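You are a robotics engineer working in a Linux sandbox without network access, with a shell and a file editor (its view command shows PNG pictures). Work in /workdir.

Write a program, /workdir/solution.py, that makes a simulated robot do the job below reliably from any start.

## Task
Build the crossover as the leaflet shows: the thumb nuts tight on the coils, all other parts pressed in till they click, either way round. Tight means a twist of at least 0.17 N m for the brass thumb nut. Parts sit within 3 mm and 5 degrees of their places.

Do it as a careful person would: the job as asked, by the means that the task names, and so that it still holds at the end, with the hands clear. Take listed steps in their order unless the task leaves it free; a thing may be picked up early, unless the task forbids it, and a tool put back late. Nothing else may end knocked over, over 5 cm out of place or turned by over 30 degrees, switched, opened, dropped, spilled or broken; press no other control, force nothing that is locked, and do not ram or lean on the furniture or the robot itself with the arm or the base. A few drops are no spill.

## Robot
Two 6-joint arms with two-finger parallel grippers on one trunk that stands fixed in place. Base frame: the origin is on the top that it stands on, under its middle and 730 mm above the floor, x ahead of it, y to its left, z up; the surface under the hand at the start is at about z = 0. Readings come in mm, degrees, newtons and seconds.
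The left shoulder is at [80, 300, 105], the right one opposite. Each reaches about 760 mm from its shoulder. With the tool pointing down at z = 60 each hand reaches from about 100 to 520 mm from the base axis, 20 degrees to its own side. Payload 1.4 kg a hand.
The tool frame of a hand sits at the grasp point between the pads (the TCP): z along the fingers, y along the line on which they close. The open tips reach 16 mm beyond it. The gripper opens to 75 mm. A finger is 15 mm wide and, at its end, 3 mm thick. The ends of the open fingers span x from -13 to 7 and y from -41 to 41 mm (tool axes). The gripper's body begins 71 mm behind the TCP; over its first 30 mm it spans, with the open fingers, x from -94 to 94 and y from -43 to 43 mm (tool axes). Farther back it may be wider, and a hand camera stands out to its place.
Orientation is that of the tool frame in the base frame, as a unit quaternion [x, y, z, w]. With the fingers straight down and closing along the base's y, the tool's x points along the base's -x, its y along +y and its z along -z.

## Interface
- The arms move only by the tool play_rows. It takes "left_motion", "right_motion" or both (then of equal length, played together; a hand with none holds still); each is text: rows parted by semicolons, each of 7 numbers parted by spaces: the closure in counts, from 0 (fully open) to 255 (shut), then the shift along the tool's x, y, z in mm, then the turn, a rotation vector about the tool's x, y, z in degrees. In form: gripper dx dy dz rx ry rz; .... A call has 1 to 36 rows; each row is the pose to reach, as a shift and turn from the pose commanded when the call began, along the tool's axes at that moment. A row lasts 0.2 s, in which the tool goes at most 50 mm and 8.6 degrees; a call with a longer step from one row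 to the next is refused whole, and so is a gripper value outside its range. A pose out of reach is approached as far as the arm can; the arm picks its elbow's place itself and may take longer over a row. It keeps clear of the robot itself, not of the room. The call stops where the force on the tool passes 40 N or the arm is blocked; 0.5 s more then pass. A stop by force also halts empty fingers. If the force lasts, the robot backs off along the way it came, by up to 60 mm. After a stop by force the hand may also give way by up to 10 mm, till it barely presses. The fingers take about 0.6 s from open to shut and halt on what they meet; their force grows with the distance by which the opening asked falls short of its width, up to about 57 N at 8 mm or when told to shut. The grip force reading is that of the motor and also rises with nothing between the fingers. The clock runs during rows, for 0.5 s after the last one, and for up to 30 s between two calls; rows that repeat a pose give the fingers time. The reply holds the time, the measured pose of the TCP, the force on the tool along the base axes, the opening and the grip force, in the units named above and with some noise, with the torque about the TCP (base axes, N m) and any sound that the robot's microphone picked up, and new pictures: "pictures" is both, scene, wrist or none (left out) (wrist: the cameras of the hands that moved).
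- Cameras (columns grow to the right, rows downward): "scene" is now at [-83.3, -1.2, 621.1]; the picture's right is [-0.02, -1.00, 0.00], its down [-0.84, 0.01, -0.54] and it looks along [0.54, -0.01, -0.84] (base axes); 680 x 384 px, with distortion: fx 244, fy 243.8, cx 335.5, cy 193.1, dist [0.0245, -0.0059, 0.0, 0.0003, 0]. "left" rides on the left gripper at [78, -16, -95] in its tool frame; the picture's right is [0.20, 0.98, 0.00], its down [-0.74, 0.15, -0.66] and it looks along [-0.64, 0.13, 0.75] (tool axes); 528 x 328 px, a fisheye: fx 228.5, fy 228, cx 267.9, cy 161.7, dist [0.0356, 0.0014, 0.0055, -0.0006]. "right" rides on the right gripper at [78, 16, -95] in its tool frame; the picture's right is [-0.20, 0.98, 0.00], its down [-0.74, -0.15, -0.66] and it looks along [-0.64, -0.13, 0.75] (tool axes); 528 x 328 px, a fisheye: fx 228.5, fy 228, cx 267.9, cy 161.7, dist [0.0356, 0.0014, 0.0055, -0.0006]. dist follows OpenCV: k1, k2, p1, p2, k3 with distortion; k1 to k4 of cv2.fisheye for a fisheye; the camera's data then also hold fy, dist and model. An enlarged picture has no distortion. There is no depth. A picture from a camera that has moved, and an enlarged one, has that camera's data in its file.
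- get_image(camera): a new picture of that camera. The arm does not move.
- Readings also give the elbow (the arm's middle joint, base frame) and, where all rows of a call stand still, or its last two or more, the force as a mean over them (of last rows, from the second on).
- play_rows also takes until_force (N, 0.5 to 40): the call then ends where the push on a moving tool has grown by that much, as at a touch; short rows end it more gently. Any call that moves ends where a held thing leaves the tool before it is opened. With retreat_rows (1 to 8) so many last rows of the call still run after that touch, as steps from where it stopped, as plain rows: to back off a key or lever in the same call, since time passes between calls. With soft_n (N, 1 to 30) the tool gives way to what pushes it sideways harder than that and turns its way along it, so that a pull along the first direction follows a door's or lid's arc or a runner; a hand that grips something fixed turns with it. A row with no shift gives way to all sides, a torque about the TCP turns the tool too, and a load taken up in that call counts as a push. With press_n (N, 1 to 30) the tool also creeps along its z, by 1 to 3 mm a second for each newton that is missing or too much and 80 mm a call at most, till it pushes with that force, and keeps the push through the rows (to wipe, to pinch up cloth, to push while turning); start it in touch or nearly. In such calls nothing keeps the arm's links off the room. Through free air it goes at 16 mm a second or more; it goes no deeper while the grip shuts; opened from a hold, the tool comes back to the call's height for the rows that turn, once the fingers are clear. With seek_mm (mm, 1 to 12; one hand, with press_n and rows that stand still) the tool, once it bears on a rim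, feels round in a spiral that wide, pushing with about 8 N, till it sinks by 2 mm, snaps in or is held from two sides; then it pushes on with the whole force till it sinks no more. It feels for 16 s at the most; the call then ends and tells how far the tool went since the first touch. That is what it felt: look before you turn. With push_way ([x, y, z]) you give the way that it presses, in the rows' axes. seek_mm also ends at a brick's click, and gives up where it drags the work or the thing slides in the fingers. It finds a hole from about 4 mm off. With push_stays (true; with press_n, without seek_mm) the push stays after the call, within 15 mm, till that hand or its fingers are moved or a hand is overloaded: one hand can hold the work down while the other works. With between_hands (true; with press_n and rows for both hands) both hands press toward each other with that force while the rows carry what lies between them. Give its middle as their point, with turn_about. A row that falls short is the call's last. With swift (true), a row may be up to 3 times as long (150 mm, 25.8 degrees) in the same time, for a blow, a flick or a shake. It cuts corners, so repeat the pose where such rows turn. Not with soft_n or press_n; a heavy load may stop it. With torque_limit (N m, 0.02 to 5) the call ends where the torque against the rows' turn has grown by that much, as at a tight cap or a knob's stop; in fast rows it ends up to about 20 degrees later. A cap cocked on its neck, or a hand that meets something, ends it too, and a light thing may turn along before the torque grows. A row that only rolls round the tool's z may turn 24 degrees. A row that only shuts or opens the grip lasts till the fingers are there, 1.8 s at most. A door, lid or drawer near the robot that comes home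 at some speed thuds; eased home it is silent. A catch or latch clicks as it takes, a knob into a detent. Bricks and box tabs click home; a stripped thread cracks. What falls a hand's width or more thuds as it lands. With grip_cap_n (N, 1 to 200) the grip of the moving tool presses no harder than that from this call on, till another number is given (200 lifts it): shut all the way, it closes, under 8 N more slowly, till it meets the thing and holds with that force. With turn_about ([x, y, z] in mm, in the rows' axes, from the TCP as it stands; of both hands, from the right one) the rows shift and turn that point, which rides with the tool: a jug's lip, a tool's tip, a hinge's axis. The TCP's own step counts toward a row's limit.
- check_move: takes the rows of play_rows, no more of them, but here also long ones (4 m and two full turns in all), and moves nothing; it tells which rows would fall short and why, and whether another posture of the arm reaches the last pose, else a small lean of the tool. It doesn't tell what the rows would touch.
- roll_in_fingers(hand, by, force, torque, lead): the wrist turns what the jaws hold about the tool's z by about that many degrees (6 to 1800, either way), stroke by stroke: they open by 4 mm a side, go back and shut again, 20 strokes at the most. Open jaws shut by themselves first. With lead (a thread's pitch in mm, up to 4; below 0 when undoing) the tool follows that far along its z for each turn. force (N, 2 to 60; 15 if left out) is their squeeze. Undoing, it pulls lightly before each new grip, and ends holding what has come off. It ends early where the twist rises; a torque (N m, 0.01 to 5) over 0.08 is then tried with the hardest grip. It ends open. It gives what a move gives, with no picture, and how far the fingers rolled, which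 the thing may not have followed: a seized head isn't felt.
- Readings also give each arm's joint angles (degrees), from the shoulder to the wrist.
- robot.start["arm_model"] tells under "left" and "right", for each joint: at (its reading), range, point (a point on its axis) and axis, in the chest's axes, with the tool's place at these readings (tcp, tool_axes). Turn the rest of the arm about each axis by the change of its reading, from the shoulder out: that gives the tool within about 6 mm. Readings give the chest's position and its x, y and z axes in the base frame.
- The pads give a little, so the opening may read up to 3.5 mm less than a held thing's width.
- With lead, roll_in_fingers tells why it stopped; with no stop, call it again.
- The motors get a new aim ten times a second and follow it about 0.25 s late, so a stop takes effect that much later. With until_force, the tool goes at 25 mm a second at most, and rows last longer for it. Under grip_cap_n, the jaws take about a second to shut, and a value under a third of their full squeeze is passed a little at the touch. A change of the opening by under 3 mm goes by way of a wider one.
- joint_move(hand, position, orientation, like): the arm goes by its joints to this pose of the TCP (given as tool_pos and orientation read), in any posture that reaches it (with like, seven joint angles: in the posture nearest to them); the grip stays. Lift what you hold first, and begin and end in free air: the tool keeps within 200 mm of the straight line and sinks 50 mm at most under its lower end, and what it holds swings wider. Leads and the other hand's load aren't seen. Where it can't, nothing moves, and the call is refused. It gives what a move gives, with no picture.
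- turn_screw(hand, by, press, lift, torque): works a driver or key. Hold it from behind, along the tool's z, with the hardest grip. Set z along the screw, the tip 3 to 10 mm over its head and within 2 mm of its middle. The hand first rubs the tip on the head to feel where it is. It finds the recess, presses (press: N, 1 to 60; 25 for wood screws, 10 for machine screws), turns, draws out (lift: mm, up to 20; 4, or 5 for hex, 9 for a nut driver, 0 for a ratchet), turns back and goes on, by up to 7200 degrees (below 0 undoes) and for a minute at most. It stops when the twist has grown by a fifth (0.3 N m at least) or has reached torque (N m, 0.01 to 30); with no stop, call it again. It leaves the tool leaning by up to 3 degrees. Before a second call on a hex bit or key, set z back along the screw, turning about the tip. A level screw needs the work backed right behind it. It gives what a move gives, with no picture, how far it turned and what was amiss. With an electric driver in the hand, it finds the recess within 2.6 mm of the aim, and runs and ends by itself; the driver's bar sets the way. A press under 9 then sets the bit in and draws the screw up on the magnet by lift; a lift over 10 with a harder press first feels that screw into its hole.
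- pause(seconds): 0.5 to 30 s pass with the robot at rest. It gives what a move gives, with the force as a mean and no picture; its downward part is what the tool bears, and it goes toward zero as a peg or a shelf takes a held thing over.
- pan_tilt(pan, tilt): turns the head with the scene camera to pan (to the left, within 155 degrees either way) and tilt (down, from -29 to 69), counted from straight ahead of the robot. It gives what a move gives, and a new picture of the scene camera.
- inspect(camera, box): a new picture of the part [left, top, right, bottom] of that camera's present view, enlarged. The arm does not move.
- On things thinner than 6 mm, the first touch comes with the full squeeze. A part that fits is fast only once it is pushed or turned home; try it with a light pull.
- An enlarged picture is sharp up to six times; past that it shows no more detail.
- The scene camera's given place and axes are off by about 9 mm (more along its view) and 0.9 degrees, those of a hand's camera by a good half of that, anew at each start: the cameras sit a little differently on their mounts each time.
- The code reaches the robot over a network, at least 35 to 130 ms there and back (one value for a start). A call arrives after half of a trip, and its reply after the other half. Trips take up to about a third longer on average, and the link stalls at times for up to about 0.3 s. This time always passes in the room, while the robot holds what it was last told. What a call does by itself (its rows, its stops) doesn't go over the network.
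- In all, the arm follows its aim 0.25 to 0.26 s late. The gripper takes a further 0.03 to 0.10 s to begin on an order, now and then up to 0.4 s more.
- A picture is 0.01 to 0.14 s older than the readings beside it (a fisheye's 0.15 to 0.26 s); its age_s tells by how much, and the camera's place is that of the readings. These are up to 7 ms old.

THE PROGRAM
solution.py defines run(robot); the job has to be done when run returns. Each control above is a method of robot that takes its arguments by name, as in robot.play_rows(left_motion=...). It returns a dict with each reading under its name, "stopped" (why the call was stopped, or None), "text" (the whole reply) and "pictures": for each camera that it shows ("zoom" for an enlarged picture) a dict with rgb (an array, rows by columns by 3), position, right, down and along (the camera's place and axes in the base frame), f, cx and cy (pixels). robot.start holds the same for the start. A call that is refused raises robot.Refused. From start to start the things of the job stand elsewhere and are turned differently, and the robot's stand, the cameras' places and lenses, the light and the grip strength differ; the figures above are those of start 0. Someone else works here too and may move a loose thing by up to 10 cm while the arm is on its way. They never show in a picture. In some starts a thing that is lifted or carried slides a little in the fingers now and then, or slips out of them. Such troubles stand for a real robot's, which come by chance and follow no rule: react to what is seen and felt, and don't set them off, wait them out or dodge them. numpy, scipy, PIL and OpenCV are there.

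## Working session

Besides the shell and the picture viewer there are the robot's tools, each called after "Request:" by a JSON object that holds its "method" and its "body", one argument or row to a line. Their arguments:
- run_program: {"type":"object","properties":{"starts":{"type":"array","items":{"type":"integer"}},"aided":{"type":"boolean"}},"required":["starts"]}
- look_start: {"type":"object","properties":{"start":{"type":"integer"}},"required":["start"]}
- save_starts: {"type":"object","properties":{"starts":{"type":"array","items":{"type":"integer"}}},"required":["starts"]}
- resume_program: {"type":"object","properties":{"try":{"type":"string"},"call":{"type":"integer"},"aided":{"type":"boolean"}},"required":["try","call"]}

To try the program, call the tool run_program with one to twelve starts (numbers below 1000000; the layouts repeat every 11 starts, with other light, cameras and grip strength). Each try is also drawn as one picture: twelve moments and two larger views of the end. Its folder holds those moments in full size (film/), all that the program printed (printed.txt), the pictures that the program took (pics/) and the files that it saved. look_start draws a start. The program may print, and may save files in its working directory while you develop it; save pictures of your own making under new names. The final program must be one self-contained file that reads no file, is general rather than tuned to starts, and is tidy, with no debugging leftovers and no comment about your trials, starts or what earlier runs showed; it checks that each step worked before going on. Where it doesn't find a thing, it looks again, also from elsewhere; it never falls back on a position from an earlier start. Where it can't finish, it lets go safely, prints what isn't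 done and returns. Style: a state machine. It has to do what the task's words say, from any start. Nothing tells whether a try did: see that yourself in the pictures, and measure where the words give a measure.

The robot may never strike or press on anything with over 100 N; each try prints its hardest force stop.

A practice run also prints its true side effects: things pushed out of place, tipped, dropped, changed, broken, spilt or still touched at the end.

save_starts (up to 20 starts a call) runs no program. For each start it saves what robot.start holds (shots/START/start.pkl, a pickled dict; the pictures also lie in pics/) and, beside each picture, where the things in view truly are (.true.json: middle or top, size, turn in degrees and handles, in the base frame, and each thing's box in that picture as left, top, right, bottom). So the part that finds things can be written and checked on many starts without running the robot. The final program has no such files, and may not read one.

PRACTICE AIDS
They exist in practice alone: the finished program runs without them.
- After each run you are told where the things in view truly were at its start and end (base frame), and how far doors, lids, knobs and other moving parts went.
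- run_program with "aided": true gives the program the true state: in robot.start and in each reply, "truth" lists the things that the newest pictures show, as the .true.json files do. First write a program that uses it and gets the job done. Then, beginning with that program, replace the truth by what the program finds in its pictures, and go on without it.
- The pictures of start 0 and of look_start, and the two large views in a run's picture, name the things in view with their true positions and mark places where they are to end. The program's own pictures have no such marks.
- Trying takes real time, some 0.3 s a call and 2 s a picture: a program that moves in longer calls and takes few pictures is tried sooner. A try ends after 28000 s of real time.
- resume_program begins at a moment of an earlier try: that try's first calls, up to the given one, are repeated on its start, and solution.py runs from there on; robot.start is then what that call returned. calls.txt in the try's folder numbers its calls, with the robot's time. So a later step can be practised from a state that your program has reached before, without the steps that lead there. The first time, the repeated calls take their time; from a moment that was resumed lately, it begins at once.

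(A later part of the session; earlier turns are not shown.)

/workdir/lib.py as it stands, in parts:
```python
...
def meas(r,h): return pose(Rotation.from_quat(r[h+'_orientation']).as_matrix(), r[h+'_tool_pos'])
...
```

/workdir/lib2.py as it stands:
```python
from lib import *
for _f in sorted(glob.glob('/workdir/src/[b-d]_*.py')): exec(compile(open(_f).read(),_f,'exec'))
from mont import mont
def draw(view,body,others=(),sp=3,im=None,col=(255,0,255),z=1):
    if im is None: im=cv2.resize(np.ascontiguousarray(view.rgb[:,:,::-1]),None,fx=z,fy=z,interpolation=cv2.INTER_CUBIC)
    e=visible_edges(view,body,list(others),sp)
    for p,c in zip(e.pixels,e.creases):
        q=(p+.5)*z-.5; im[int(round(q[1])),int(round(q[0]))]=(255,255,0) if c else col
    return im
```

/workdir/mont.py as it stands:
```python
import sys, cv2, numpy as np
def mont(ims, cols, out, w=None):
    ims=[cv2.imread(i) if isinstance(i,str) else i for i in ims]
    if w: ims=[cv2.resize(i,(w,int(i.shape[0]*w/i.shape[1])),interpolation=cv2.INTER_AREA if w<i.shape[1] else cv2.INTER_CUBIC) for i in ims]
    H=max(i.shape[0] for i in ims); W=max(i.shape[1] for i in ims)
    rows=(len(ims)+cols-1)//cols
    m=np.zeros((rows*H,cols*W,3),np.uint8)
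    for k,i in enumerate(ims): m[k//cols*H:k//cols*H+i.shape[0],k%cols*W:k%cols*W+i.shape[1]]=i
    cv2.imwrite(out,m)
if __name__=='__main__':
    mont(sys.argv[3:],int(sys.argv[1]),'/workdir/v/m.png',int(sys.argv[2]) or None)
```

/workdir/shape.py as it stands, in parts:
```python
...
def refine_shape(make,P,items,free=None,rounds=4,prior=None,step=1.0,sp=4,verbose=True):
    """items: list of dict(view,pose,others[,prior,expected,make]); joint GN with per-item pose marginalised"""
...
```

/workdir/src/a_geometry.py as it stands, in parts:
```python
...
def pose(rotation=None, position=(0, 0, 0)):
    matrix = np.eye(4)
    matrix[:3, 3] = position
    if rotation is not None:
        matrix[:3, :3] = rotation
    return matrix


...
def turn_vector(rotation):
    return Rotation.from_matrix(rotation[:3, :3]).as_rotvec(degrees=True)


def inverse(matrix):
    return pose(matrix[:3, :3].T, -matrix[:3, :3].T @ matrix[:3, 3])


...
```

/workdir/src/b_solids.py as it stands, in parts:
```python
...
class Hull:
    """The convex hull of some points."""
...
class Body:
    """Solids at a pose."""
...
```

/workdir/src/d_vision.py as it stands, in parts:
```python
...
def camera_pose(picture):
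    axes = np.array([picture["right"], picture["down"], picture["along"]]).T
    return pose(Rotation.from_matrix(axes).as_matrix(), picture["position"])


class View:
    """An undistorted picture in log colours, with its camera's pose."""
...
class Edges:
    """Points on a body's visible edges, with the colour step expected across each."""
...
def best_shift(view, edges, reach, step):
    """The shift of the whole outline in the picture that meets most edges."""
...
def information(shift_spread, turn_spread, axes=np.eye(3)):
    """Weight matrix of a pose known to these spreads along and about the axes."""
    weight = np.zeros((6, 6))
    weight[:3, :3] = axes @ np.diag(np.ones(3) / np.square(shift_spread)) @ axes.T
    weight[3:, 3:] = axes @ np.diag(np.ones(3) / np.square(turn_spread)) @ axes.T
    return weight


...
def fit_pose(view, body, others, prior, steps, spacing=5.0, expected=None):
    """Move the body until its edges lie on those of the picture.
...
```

Request:
{"method": "run_program", "body": {
  "starts": [3,9,1]
}}

```text
start 3: the program ran to its end; ended at 22 s after 16 calls; force stops 0; side effects: none; picture: runs/010_start3/film.png
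truly, at the start (base frame, mm): large copper coil middle [503.0, 400.0, 26.0], turned 0.0 degrees; medium copper coil middle [208.0, 365.0, 24.0], turned -57.0 degrees; small copper coil middle [454.0, 326.0, 22.0], turned -177.0 degrees; brass thumb nut middle [472.0, 41.0, 21.0], turned -143.0 degrees; brass thumb nut middle [503.0, 270.0, 21.0], turned 113.0 degrees; brass thumb nut middle [471.0, 163.0, 21.0], turned -111.0 degrees; ceramic resistor middle [373.0, -201.0, 20.0], turned -118.0 degrees; ceramic resistor middle [254.0, -299.0, 20.0], turned 12.0 degrees; green terminal block middle [208.0, -11.0, 21.0], turned -85.0 degrees; green terminal block middle [220.0, -128.0, 21.0], turned -171.0 degrees; orange blade fuse middle [406.0, -151.0, 22.0], turned -3.0 degrees; yellow can capacitor middle [234.0, 51.0, 34.0], turned 1.0 degrees; blue can capacitor middle [501.0, -108.0, 31.0], turned -15.0 degrees; red can capacitor middle [553.0, -221.0, 18.0], turned 149.0 degrees; black can capacitor middle [510.0, -235.0, 26.0], turned 86.0 degrees; circuit board middle [357.0, 65.0, 38.0], turned -90.0 degrees
truly, at the end (base frame, mm): large copper coil middle [503.0, 400.0, 26.0], turned 0.0 degrees; medium copper coil middle [208.0, 365.0, 24.0], turned -57.0 degrees; small copper coil middle [454.0, 326.0, 22.0], turned -177.0 degrees; brass thumb nut middle [472.0, 41.0, 21.0], turned -143.0 degrees; brass thumb nut middle [503.0, 270.0, 21.0], turned 113.0 degrees; brass thumb nut middle [471.0, 163.0, 21.0], turned -111.0 degrees; ceramic resistor middle [373.0, -201.0, 20.0], turned -118.0 degrees; ceramic resistor middle [254.0, -299.0, 20.0], turned 12.0 degrees; green terminal block middle [208.0, -11.0, 21.0], turned -85.0 degrees; green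 terminal block middle [220.0, -128.0, 21.0], turned -171.0 degrees; orange blade fuse middle [406.0, -151.0, 22.0], turned -3.0 degrees; yellow can capacitor middle [234.0, 51.0, 34.0], turned 1.0 degrees; blue can capacitor middle [501.0, -108.0, 31.0], turned -15.0 degrees; red can capacitor middle [553.0, -221.0, 18.0], turned 149.0 degrees; black can capacitor middle [510.0, -235.0, 26.0], turned 86.0 degrees; circuit board middle [357.0, 65.0, 38.0], turned -90.0 degrees

start 9: the program ran to its end; ended at 23 s after 16 calls; force stops 0; side effects: none; picture: runs/010_start9/film.png
truly, at the start (base frame, mm): large copper coil middle [234.0, 324.0, 26.0], turned 175.0 degrees; medium copper coil middle [492.0, 287.0, 24.0], turned -170.0 degrees; small copper coil middle [218.0, 253.0, 22.0], turned -27.0 degrees; brass thumb nut middle [153.0, 148.0, 10.0], turned 145.0 degrees; brass thumb nut middle [389.0, 342.0, 21.0], turned -8.0 degrees; brass thumb nut middle [333.0, 368.0, 21.0], turned -116.0 degrees; ceramic resistor middle [491.0, 97.0, 20.0], turned -10.0 degrees; ceramic resistor middle [235.0, -26.0, 20.0], turned -164.0 degrees; green terminal block middle [518.0, -257.0, 21.0], turned 98.0 degrees; green terminal block middle [246.0, -260.0, 21.0], turned -15.0 degrees; orange blade fuse middle [481.0, -86.0, 22.0], turned -92.0 degrees; yellow can capacitor middle [480.0, -325.0, 23.0], turned 159.0 degrees; blue can capacitor middle [423.0, -177.0, 31.0], turned 40.0 degrees; red can capacitor middle [164.0, 25.0, 12.0], turned 1.0 degrees; black can capacitor middle [153.0, -260.0, 15.0], turned -137.0 degrees; circuit board middle [357.0, 65.0, 38.0], turned -90.0 degrees
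truly, at the end (base frame, mm): large copper coil middle [234.0, 324.0, 26.0], turned 175.0 degrees; medium copper coil middle [492.0, 287.0, 24.0], turned -170.0 degrees; small copper coil middle [218.0, 253.0, 22.0], turned -27.0 degrees; brass thumb nut middle [153.0, 148.0, 10.0], turned 145.0 degrees; brass thumb nut middle [389.0, 342.0, 21.0], turned -8.0 degrees; brass thumb nut middle [333.0, 368.0, 21.0], turned -116.0 degrees; ceramic resistor middle [491.0, 97.0, 20.0], turned -10.0 degrees; ceramic resistor middle [235.0, -26.0, 20.0], turned -164.0 degrees; green terminal block middle [518.0, -257.0, 21.0], turned 98.0 degrees; green terminal block middle [246.0, -260.0, 21.0], turned -15.0 degrees; orange blade fuse middle [481.0, -86.0, 22.0], turned -92.0 degrees; yellow can capacitor middle [480.0, -325.0, 23.0], turned 159.0 degrees; blue can capacitor middle [423.0, -177.0, 31.0], turned 40.0 degrees; red can capacitor middle [164.0, 25.0, 12.0], turned 1.0 degrees; black can capacitor middle [153.0, -260.0, 15.0], turned -137.0 degrees; circuit board middle [357.0, 65.0, 38.0], turned -90.0 degrees

start 1: the program ran to its end; ended at 24 s after 16 calls; force stops 0; side effects: none; picture: runs/010_start1/film.png
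truly, at the start (base frame, mm): large copper coil middle [482.0, 215.0, 26.0], turned 90.0 degrees; medium copper coil middle [542.0, 319.0, 19.0], turned -158.0 degrees; small copper coil middle [171.0, 127.0, 16.0], turned 177.0 degrees; brass thumb nut middle [194.0, 251.0, 21.0], turned 165.0 degrees; brass thumb nut middle [238.0, 171.0, 21.0], turned 163.0 degrees; ceramic resistor middle [220.0, 11.0, 20.0], turned -52.0 degrees; ceramic resistor middle [465.0, -16.0, 20.0], turned -165.0 degrees; green terminal block middle [168.0, -95.0, 10.0], turned 158.0 degrees; green terminal block middle [248.0, -271.0, 21.0], turned -175.0 degrees; orange blade fuse middle [518.0, -264.0, 22.0], turned 127.0 degrees; yellow can capacitor middle [339.0, -275.0, 34.0], turned 177.0 degrees; blue can capacitor middle [510.0, -326.0, 20.0], turned -175.0 degrees; red can capacitor middle [411.0, -192.0, 29.0], turned -112.0 degrees; black can capacitor middle [424.0, -265.0, 26.0], turned -38.0 degrees; circuit board middle [357.0, 65.0, 38.0], turned -90.0 degrees; crossover kit board middle [357.0, 65.0, 10.0], turned -90.0 degrees
truly, at the end (base frame, mm): large copper coil middle [482.0, 215.0, 26.0], turned 90.0 degrees; medium copper coil middle [542.0, 319.0, 19.0], turned -158.0 degrees; small copper coil middle [171.0, 127.0, 16.0], turned 177.0 degrees; brass thumb nut middle [194.0, 251.0, 21.0], turned 165.0 degrees; brass thumb nut middle [238.0, 171.0, 21.0], turned 163.0 degrees; ceramic resistor middle [220.0, 11.0, 20.0], turned -52.0 degrees; ceramic resistor middle [465.0, -16.0, 20.0], turned -165.0 degrees; green terminal block middle [168.0, -95.0, 10.0], turned 158.0 degrees; green terminal block middle [248.0, -271.0, 21.0], turned -175.0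 degrees; orange blade fuse middle [518.0, -264.0, 22.0], turned 127.0 degrees; yellow can capacitor middle [339.0, -275.0, 34.0], turned 177.0 degrees; blue can capacitor middle [510.0, -326.0, 20.0], turned -175.0 degrees; red can capacitor middle [411.0, -192.0, 29.0], turned -112.0 degrees; black can capacitor middle [424.0, -265.0, 26.0], turned -38.0 degrees; circuit board middle [357.0, 65.0, 38.0], turned -90.0 degrees; crossover kit board middle [357.0, 65.0, 10.0], turned -90.0 degrees
```

```bash
cd /workdir; cat > fingermodel.py <<'EOF'
F0=dict(t0=1.5,t1=2.8,t2=7,t3=20,b0=-4,b1=-8,b2=-24,b3=-52,f0=5.5,gap=0.0,lean=1.0,z2=-3.)
def fingers(p,w):
    zs=[16,14,p['z2'],-30]; S=[]
    for s in (-1,1):
        sec=[[(x,s*(w/2+p['gap']+y+p['lean']*(16-z)/46),z) for x in ((p['f0'] if i==0 else 7),p[f'b{i}']) for y in (0,p[f't{i}']*(1 if x>0 or i<2 else .5))] for i,z in enumerate(zs)]
        S+=[Hull('finger',a+b) for a,b in zip(sec,sec[1:])]
    return S
SKY=[box('mat',(3000,3000),300,310),box('mat',(10,3000),-1000,310,(-400,0))]
EOF
cat > t.py <<'EOF'
from shape import *
exec(open('fingermodel.py').read())
_ve=visible_edges
def ve(view,body,others,sp):
    e=_ve(view,body,others,sp); k=~e.creases&(e.points[:,2]>-29); return Edges(e.points[k],e.pixels[k],e.normals[k],e.steps[k],e.creases[k])
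import lib2,shape; lib2.visible_edges=ve; shape.visible_edges=ve
items=[]
for f in sorted(glob.glob('runs/010*/log.pkl')):
  for n,a,r,c,last in pickle.load(open(f,'rb')):
    if n=='inspect':
        h=a['camera']; pic=r['pictures']['zoom']; v=View(pic,inverse(meas(last,h))@camera_pose(pic)); w=last[h+'_gripper_width']
        b=Body(fingers(F0,w),np.eye(4)); o=[Body(SKY,np.eye(4))]; d=best_shift(v,ve(v,b,o,6),40,3)
        P=pose(None,v.pose[:3,:3]@np.r_[d*120/v.f,0]); pr=information(5,.4)
        P=fit_pose(v,Body(b.solids,P),o,pr,(4,3,2),4,np.eye(4)).pose
        items.append(dict(view=v,pose=P,others=o,arg=w,prior=pr,expected=np.eye(4),h=h))
P=refine_shape(fingers,F0,items,rounds=8,step=1.2,sp=4); pickle.dump(P,open('v/fingerP.pkl','wb'))
ims=[]
for it in items:
    print(it['h'],it['arg'],round(it['support'],2),it['pose'][:3,3],turn_vector(it['pose']))
    ims.append(draw(it['view'],Body(fingers(P,it['arg']),it['pose']),it['others'],z=1.2))
mont([ims[i] for i in (0,2,4,9)],2,'v/m.png')
EOF
time python3 t.py
```

```text
0 0.73 5.66
1 0.79 3.77
2 0.804 3.08
3 0.826 3.02
4 0.853 3.14
5 0.875 2.72
6 0.89 1.93
7 0.905 2.16
{'t0': 3.91, 't1': 2.54, 't2': 6.37, 't3': 13.21, 'b0': -2.09, 'b1': -7.6, 'b2': -29.82, 'b3': -44.0, 'f0': 3.61, 'gap': -0.13, 'lean': 1.42, 'z2': -11.0}
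left 75.0 0.89 [ 2.57 -4.4   4.03] [-0.22 -0.13 -0.12]
left 43.1 0.92 [ 2.9  -4.56  3.54] [-0.52 -0.03 -0.65]
left 16.1 0.92 [ 4.45 -4.86  1.05] [-0.54 -0.53 -0.63]
right 74.9 0.97 [ 5.26  0.1  -5.33] [ 0.03 -0.65  0.04]
right 42.8 0.87 [ 5.59  0.51 -6.81] [0.5  0.48 0.75]
right 15.7 0.83 [ 7.34  0.72 -9.24] [ 0.47 -0.01  0.75]
left 75.0 0.88 [ 3.97 -0.57  0.34] [ 0.11 -0.12 -0.21]
left 43.0 0.82 [ 4.37 -0.65 -0.86] [ 0.1   0.34 -0.4 ]
left 15.8 0.96 [ 5.85 -1.05 -2.71] [-0.41  0.06 -0.98]
right 75.3 0.91 [-3.48  1.62 -2.6 ] [ 0.57 -0.08  0.55]
right 42.9 0.91 [-2.32  1.69 -4.62] [0.03 0.6  0.46]
right 15.9 0.96 [-0.97  1.8  -5.7 ] [0.12 0.06 0.54]
left 75.1 0.89 [ 0.47  2.17 -1.22] [-0.06 -0.77  0.08]
left 42.7 0.92 [ 1.18  1.51 -3.13] [-0.74 -0.28 -0.68]
left 16.0 0.96 [ 1.48  1.58 -3.15] [-0.97 -0.53 -1.07]
right 75.1 0.9 [ 9.04 -0.94 -3.23] [ 0.33 -0.31  0.13]
right 43.0 0.9 [ 9.35 -0.47 -4.33] [ 0.64 -0.25  0.87]
right 16.0 0.9 [10.02 -0.5  -4.9 ] [ 0.86 -0.29  1.05]
real	0m20.362s
user	0m17.172s
sys	0m1.139s
```

View /workdir/v/m.png

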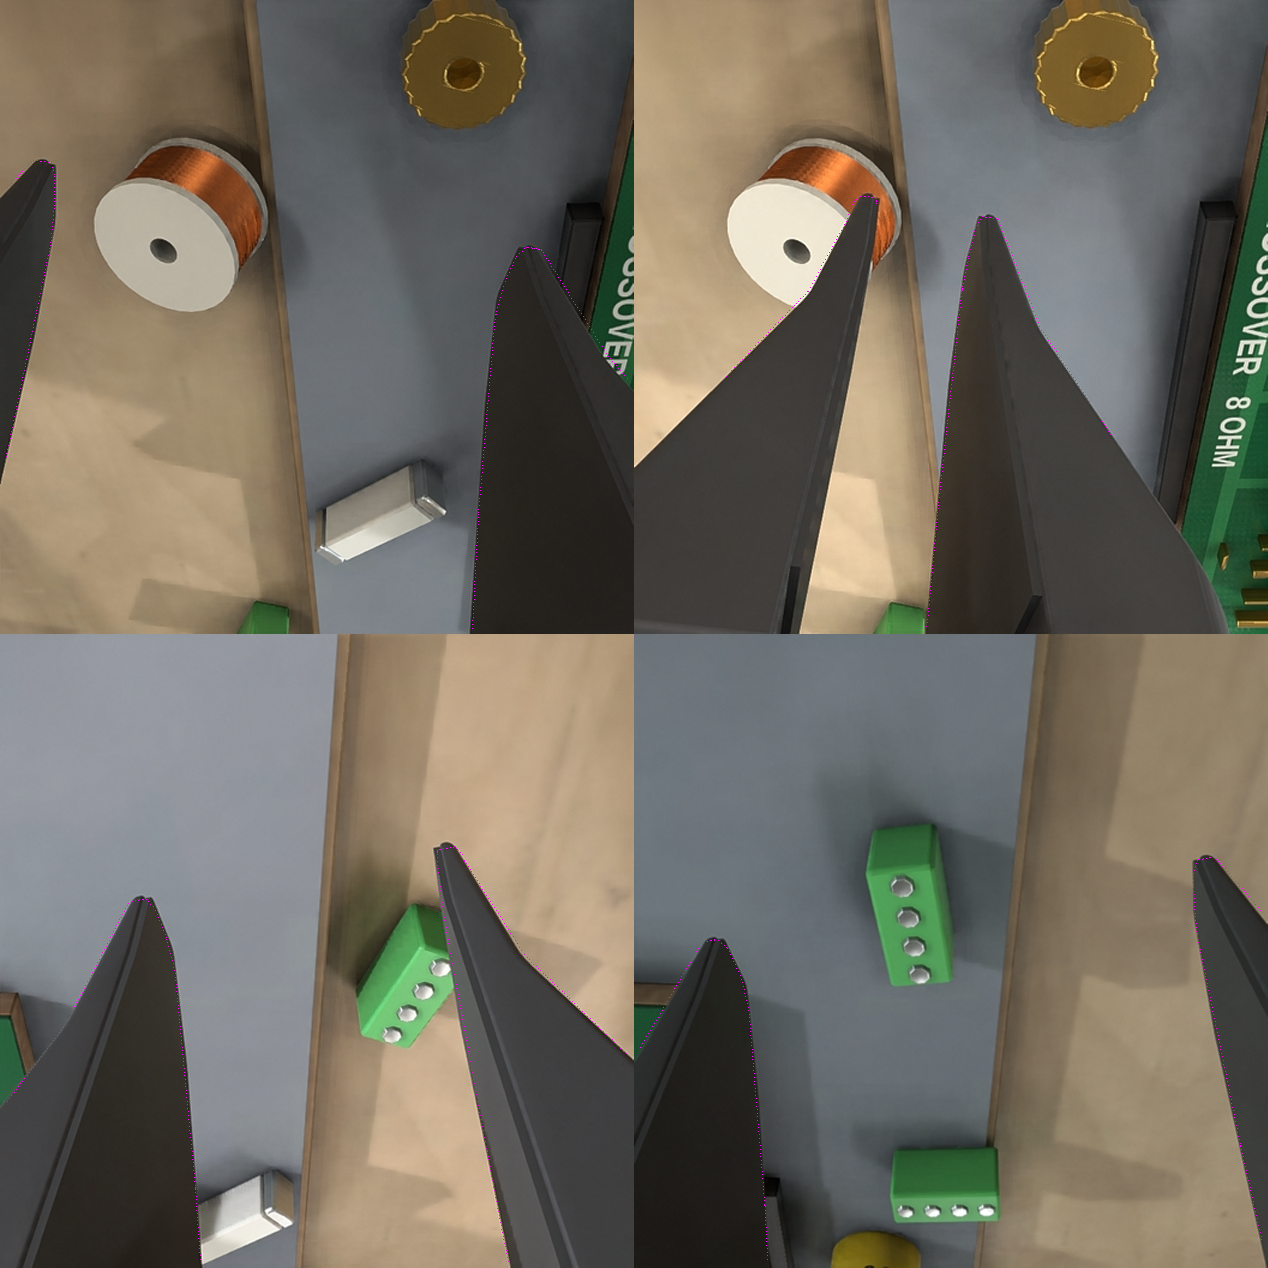

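```bash
cd /workdir; cat > t.py <<'EOF'
from shape import *
exec(open('fingermodel.py').read())
_ve=visible_edges
def ve(view,body,others,sp):
    e=_ve(view,body,others,sp); k=~e.creases&(e.points[:,2]>-27); return Edges(e.points[k],e.pixels[k],e.normals[k],e.steps[k],e.creases[k])
import lib2,shape; lib2.visible_edges=ve; shape.visible_edges=ve
items=[]; P=pickle.load(open('v/fingerP.pkl','rb')); P.update(t0=2.2,t1=2.8,z2=-13,t3=14,t2=6,f0=5.5,b0=-3)
def mk(p,arg):
    g,w=arg; return [Hull('finger',s.points+[p[g+a] for a in 'xyz']) for s in fingers(p,w)]
for i,f in enumerate(sorted(glob.glob('runs/010*/log.pkl'))):
  for n,a,r,c,last in pickle.load(open(f,'rb')):
    if n=='inspect':
        h=a['camera']; pic=r['pictures']['zoom']; v=View(pic,inverse(meas(last,h))@camera_pose(pic)); w=last[h+'_gripper_width']; g=h[0]+str(i)
        o=[Body(SKY,np.eye(4))]
        if g+'x' not in P:
            b=Body(fingers(P,w),np.eye(4)); d=best_shift(v,ve(v,b,o,6),40,3)
            Q=fit_pose(v,Body(b.solids,pose(None,v.pose[:3,:3]@np.r_[d*120/v.f,0])),o,information(5,.01),(4,3,2),4,np.eye(4)).pose
            P.update({g+a:x for a,x in zip('xyz',Q[:3,3])})
        items.append(dict(view=v,pose=np.eye(4),others=o,arg=(g,w),prior=information(.03,.01),expected=np.eye(4),h=h))
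P=refine_shape(mk,P,items,rounds=14,step=1.3,sp=4,verbose=False); pickle.dump(P,open('v/fingerP2.pkl','wb'))
print([round(it['support'],2) for it in items])
for it in items:
    f=fit_pose(it['view'],Body(mk(P,it['arg']),np.eye(4)),it['others'],information(5,.01),(2,1.2),4); print(it['arg'],f.pose[:3,3],end='; ')
EOF
time python3 t.py
```

```text
{'t0': 0.27, 't1': 2.83, 't2': 6.88, 't3': 13.54, 'b0': 1.38, 'b1': -5.79, 'b2': -29.49, 'b3': -41.26, 'f0': 1.28, 'gap': 0.08, 'lean': 1.4, 'z2': -12.94, 'l0x': 0.76, 'l0y': -4.18, 'l0z': 7.27, 'r0x': 3.45, 'r0y': -0.11, 'r0z': -2.8, 'l1x': 2.1, 'l1y': -0.25, 'l1z': 3.22, 'r1x': -5.12, 'r1y': 1.14, 'r1z': -0.01, 'l2x': -1.36, 'l2y': 2.17, 'l2z': 1.31, 'r2x': 7.43, 'r2y': -1.15, 'r2z': -0.4}
[0.79, 0.7, 0.64, 0.96, 0.89, 0.83, 0.84, 0.62, 0.7, 0.92, 0.92, 0.97, 0.9, 0.93, 0.97, 0.89, 0.88, 0.93]
('l0', 75.0) [-0.    0.   -0.32]; ('l0', 43.1) [-0.03  0.1   0.51]; ('l0', 16.1) [-0.71  0.05  1.17]; ('r0', 74.9) [ 0.09 -0.02  0.11]; ('r0', 42.8) [ 0.05  0.02 -0.16]; ('r0', 15.7) [ 0.57  0.17 -1.25]; ('l1', 75.0) [-0.01 -0.07 -0.05]; ('l1', 43.0) [-0.03  0.09 -0.11]; ('l1', 15.8) [ 0.71 -0.21 -1.18]; ('r1', 75.3) [-0.07 -0.01 -0.01]; ('r1', 42.9) [ 0.28  0.05 -0.62]; ('r1', 15.9) [-0.3  -0.08  0.63]; ('l2', 75.1) [-0.12  0.15  0.11]; ('l2', 42.7) [ 0.44 -0.12 -0.67]; ('l2', 16.0) [ 0.18 -0.15 -0.48]; ('r2', 75.1) [ 0.09 -0.1  -0.23]; ('r2', 43.0) [ 0.09  0.05 -0.17]; ('r2', 16.0) [-0.52 -0.11  0.97]; 
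real	1m28.542s
user	1m24.390s
sys	0m1.581s
```

```bash
cd /workdir && ls && wc -l src/*.py *.py && cat src/a_geometry.py
```

```text
__pycache__
boardmodel.py
fingermodel.py
lib.py
lib2.py
mont.py
pics
runs
shape.py
shots
solution.py
src
start0
t.py
t2.py
v
  162 src/a_geometry.py
  120 src/b_solids.py
   69 src/c_things.py
  165 src/d_vision.py
   18 boardmodel.py
    8 fingermodel.py
   42 lib.py
    9 lib2.py
   11 mont.py
   41 shape.py
   13 solution.py
   23 t.py
   26 t2.py
  707 total
import itertools
from dataclasses import dataclass, field

import cv2
import numpy as np
from scipy import ndimage
from scipy.spatial import ConvexHull
from scipy.spatial.transform import Rotation

# ----------------------------------------------------------------------------
# Geometry. Poses are 4 x 4 matrices; lengths are in mm, angles in degrees.
# ----------------------------------------------------------------------------

X, Y, Z = np.eye(3)
DOWN = np.diag([-1.0, 1.0, -1.0])
HANDS = ("left", "right")


def pose(rotation=None, position=(0, 0, 0)):
    matrix = np.eye(4)
    matrix[:3, 3] = position
    if rotation is not None:
        matrix[:3, :3] = rotation
    return matrix


def shift(x=0.0, y=0.0, z=0.0):
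    return pose(None, (x, y, z))


def turn(vector):
    """Rotation matrix of a rotation vector."""
    return cv2.Rodrigues(np.radians(np.asarray(vector, float)))[0]


def spin(x=0.0, y=0.0, z=0.0):
    return pose(turn((x, y, z)))


def turn_vector(rotation):
    return Rotation.from_matrix(rotation[:3, :3]).as_rotvec(degrees=True)


def inverse(matrix):
    return pose(matrix[:3, :3].T, -matrix[:3, :3].T @ matrix[:3, 3])


def apply(matrix, points):
    return np.asarray(points, float) @ matrix[:3, :3].T + matrix[:3, 3]


def norm(vector):
    return np.linalg.norm(vector, axis=-1)


def unit(vector):
    vector = np.asarray(vector, float)
    return vector / np.maximum(norm(vector), 1e-9)[..., None]


def angle_between(a, b):
    return float(np.degrees(np.arccos(np.clip(unit(a) @ unit(b), -1, 1))))


def wrap(angle, period=360.0):
    return (angle + period / 2) % period - period / 2


def align(a, b):
    """The smallest rotation that takes direction a to direction b."""
    axis = np.cross(a, b)
    if norm(axis) < 1e-6:
        axis = np.cross(a, X if abs(a[0]) < 0.9 else Y)
    return turn(unit(axis) * angle_between(a, b))


def nudge(matrix, step, pivot):
    """The pose after a world shift step[:3] and a turn step[3:] about the pivot."""
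    rotation = turn(step[3:])
    return pose(rotation, pivot + step[:3] - rotation @ pivot) @ matrix


def difference(a, b, pivot):
    """The step that nudges pose b into pose a."""
    delta = a @ inverse(b)
    return np.r_[apply(delta, pivot) - pivot, turn_vector(delta)]


def blend(a, b, share):
    return nudge(a, share * difference(b, a, a[:3, 3]), a[:3, 3])


class Kinematics:
    """Closed-form kinematics of one arm, taken from the robot's own arm model.

    The joints are swing, shoulder, elbow, wrist pitch, wrist yaw and roll.
    """

    JOINTS = [0, 1, 3, 4, 5, 6]

    def __init__(self, model, chest):
        self.at = np.array(model["at"])[self.JOINTS]
        self.low, self.high = np.array(model["range"])[self.JOINTS].T
        self.points = apply(chest, np.array(model["point"])[self.JOINTS])
        self.axes = unit(np.array(model["axis"])[self.JOINTS] @ chest[:3, :3].T)
        tool_axes = Rotation.from_matrix(np.array(model["tool_axes"]).T).as_matrix()
        self.home = chest @ pose(tool_axes, model["tcp"])
        base, shoulder, elbow, pitch, yaw, roll = self.points
        wrist = roll + self.axes[5] * ((yaw - roll) @ self.axes[5])
        out = np.cross(self.axes[1], Z)
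        self.base = np.r_[base[:2], shoulder[2]]
        self.shoulder_out = (shoulder - base) @ out
        links = np.array([elbow - shoulder, pitch - elbow, wrist - pitch])
        self.lengths = norm(links)
        self.wrist_in_tool = apply(inverse(self.home), wrist)
        self.signs = np.array([self.axes[0, 2], 1, 1, 1, -self.axes[4] @ out,
                               self.axes[5] @ self.home[:3, 2]]).round()
        self.zero = self.at - self.signs * self._angles(self.home[None])[0]

    def _angles(self, tools):
        rotation = tools[:, :3, :3]
        wrist = rotation @ self.wrist_in_tool + tools[:, :3, 3] - self.base
        swing = np.arctan2(wrist[:, 1], wrist[:, 0])
        out = np.stack([np.cos(swing), np.sin(swing), 0 * swing], 1)
        side = np.cross(Z, out)
        along = rotation[:, :, 2]
        yaw = -np.arcsin(np.clip((along * side).sum(1), -1, 1))
        dip = np.arctan2(-along[:, 2], (along * out).sum(1))
        back = -np.sin(dip)[:, None] * out - np.cos(dip)[:, None] * Z
        roll = np.arctan2(-(rotation[:, :, 1] * back).sum(1), (rotation[:, :, 0] * back).sum(1))
        upper, fore, hand = self.lengths
        reach = norm(wrist[:, :2]) - self.shoulder_out - hand * np.cos(dip)
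        rise = wrist[:, 2] + hand * np.sin(dip)
        cosine = (reach ** 2 + rise ** 2 - upper ** 2 - fore ** 2) / (2 * upper * fore)
        bend = np.arccos(np.where(np.abs(cosine) <= 1, cosine, np.nan))
        lift = np.arctan2(rise, reach) + np.arctan2(fore * np.sin(bend), upper + fore * np.cos(bend))
        return np.degrees(np.stack([swing, -lift, bend, dip + lift - bend, yaw, roll], 1))

    def solve(self, tools):
        """Joint angles for one tool pose or a stack of them; NaN where out of reach."""
        tools = np.asarray(tools)
        joints = self.zero + self.signs * self._angles(tools.reshape(-1, 4, 4))
        return joints.reshape(*tools.shape[:-2], 6)

    def margin(self, joints):
        """Degrees left to the nearest joint limit."""
        room = np.minimum(joints - self.low, self.high - joints)
        room[..., 2] = np.minimum(room[..., 2], joints[..., 2] - 30)
        return np.nan_to_num(room.min(-1), nan=-90.0)

    def chain(self, joints):
        """Tool pose, and a point and the axis of every joint."""
        motion, points, axes = np.eye(4), [], []
        for point, axis, angle in zip(self.points, self.axes, joints - self.at):
            points.append(apply(motion, point))
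            axes.append(motion[:3, :3] @ axis)
            rotation = turn(axis * angle)
            motion = motion @ pose(rotation, point - rotation @ point)
        return motion @ self.home, np.array(points), np.array(axes)

    def tool(self, joints):
        return self.chain(joints)[0]
```

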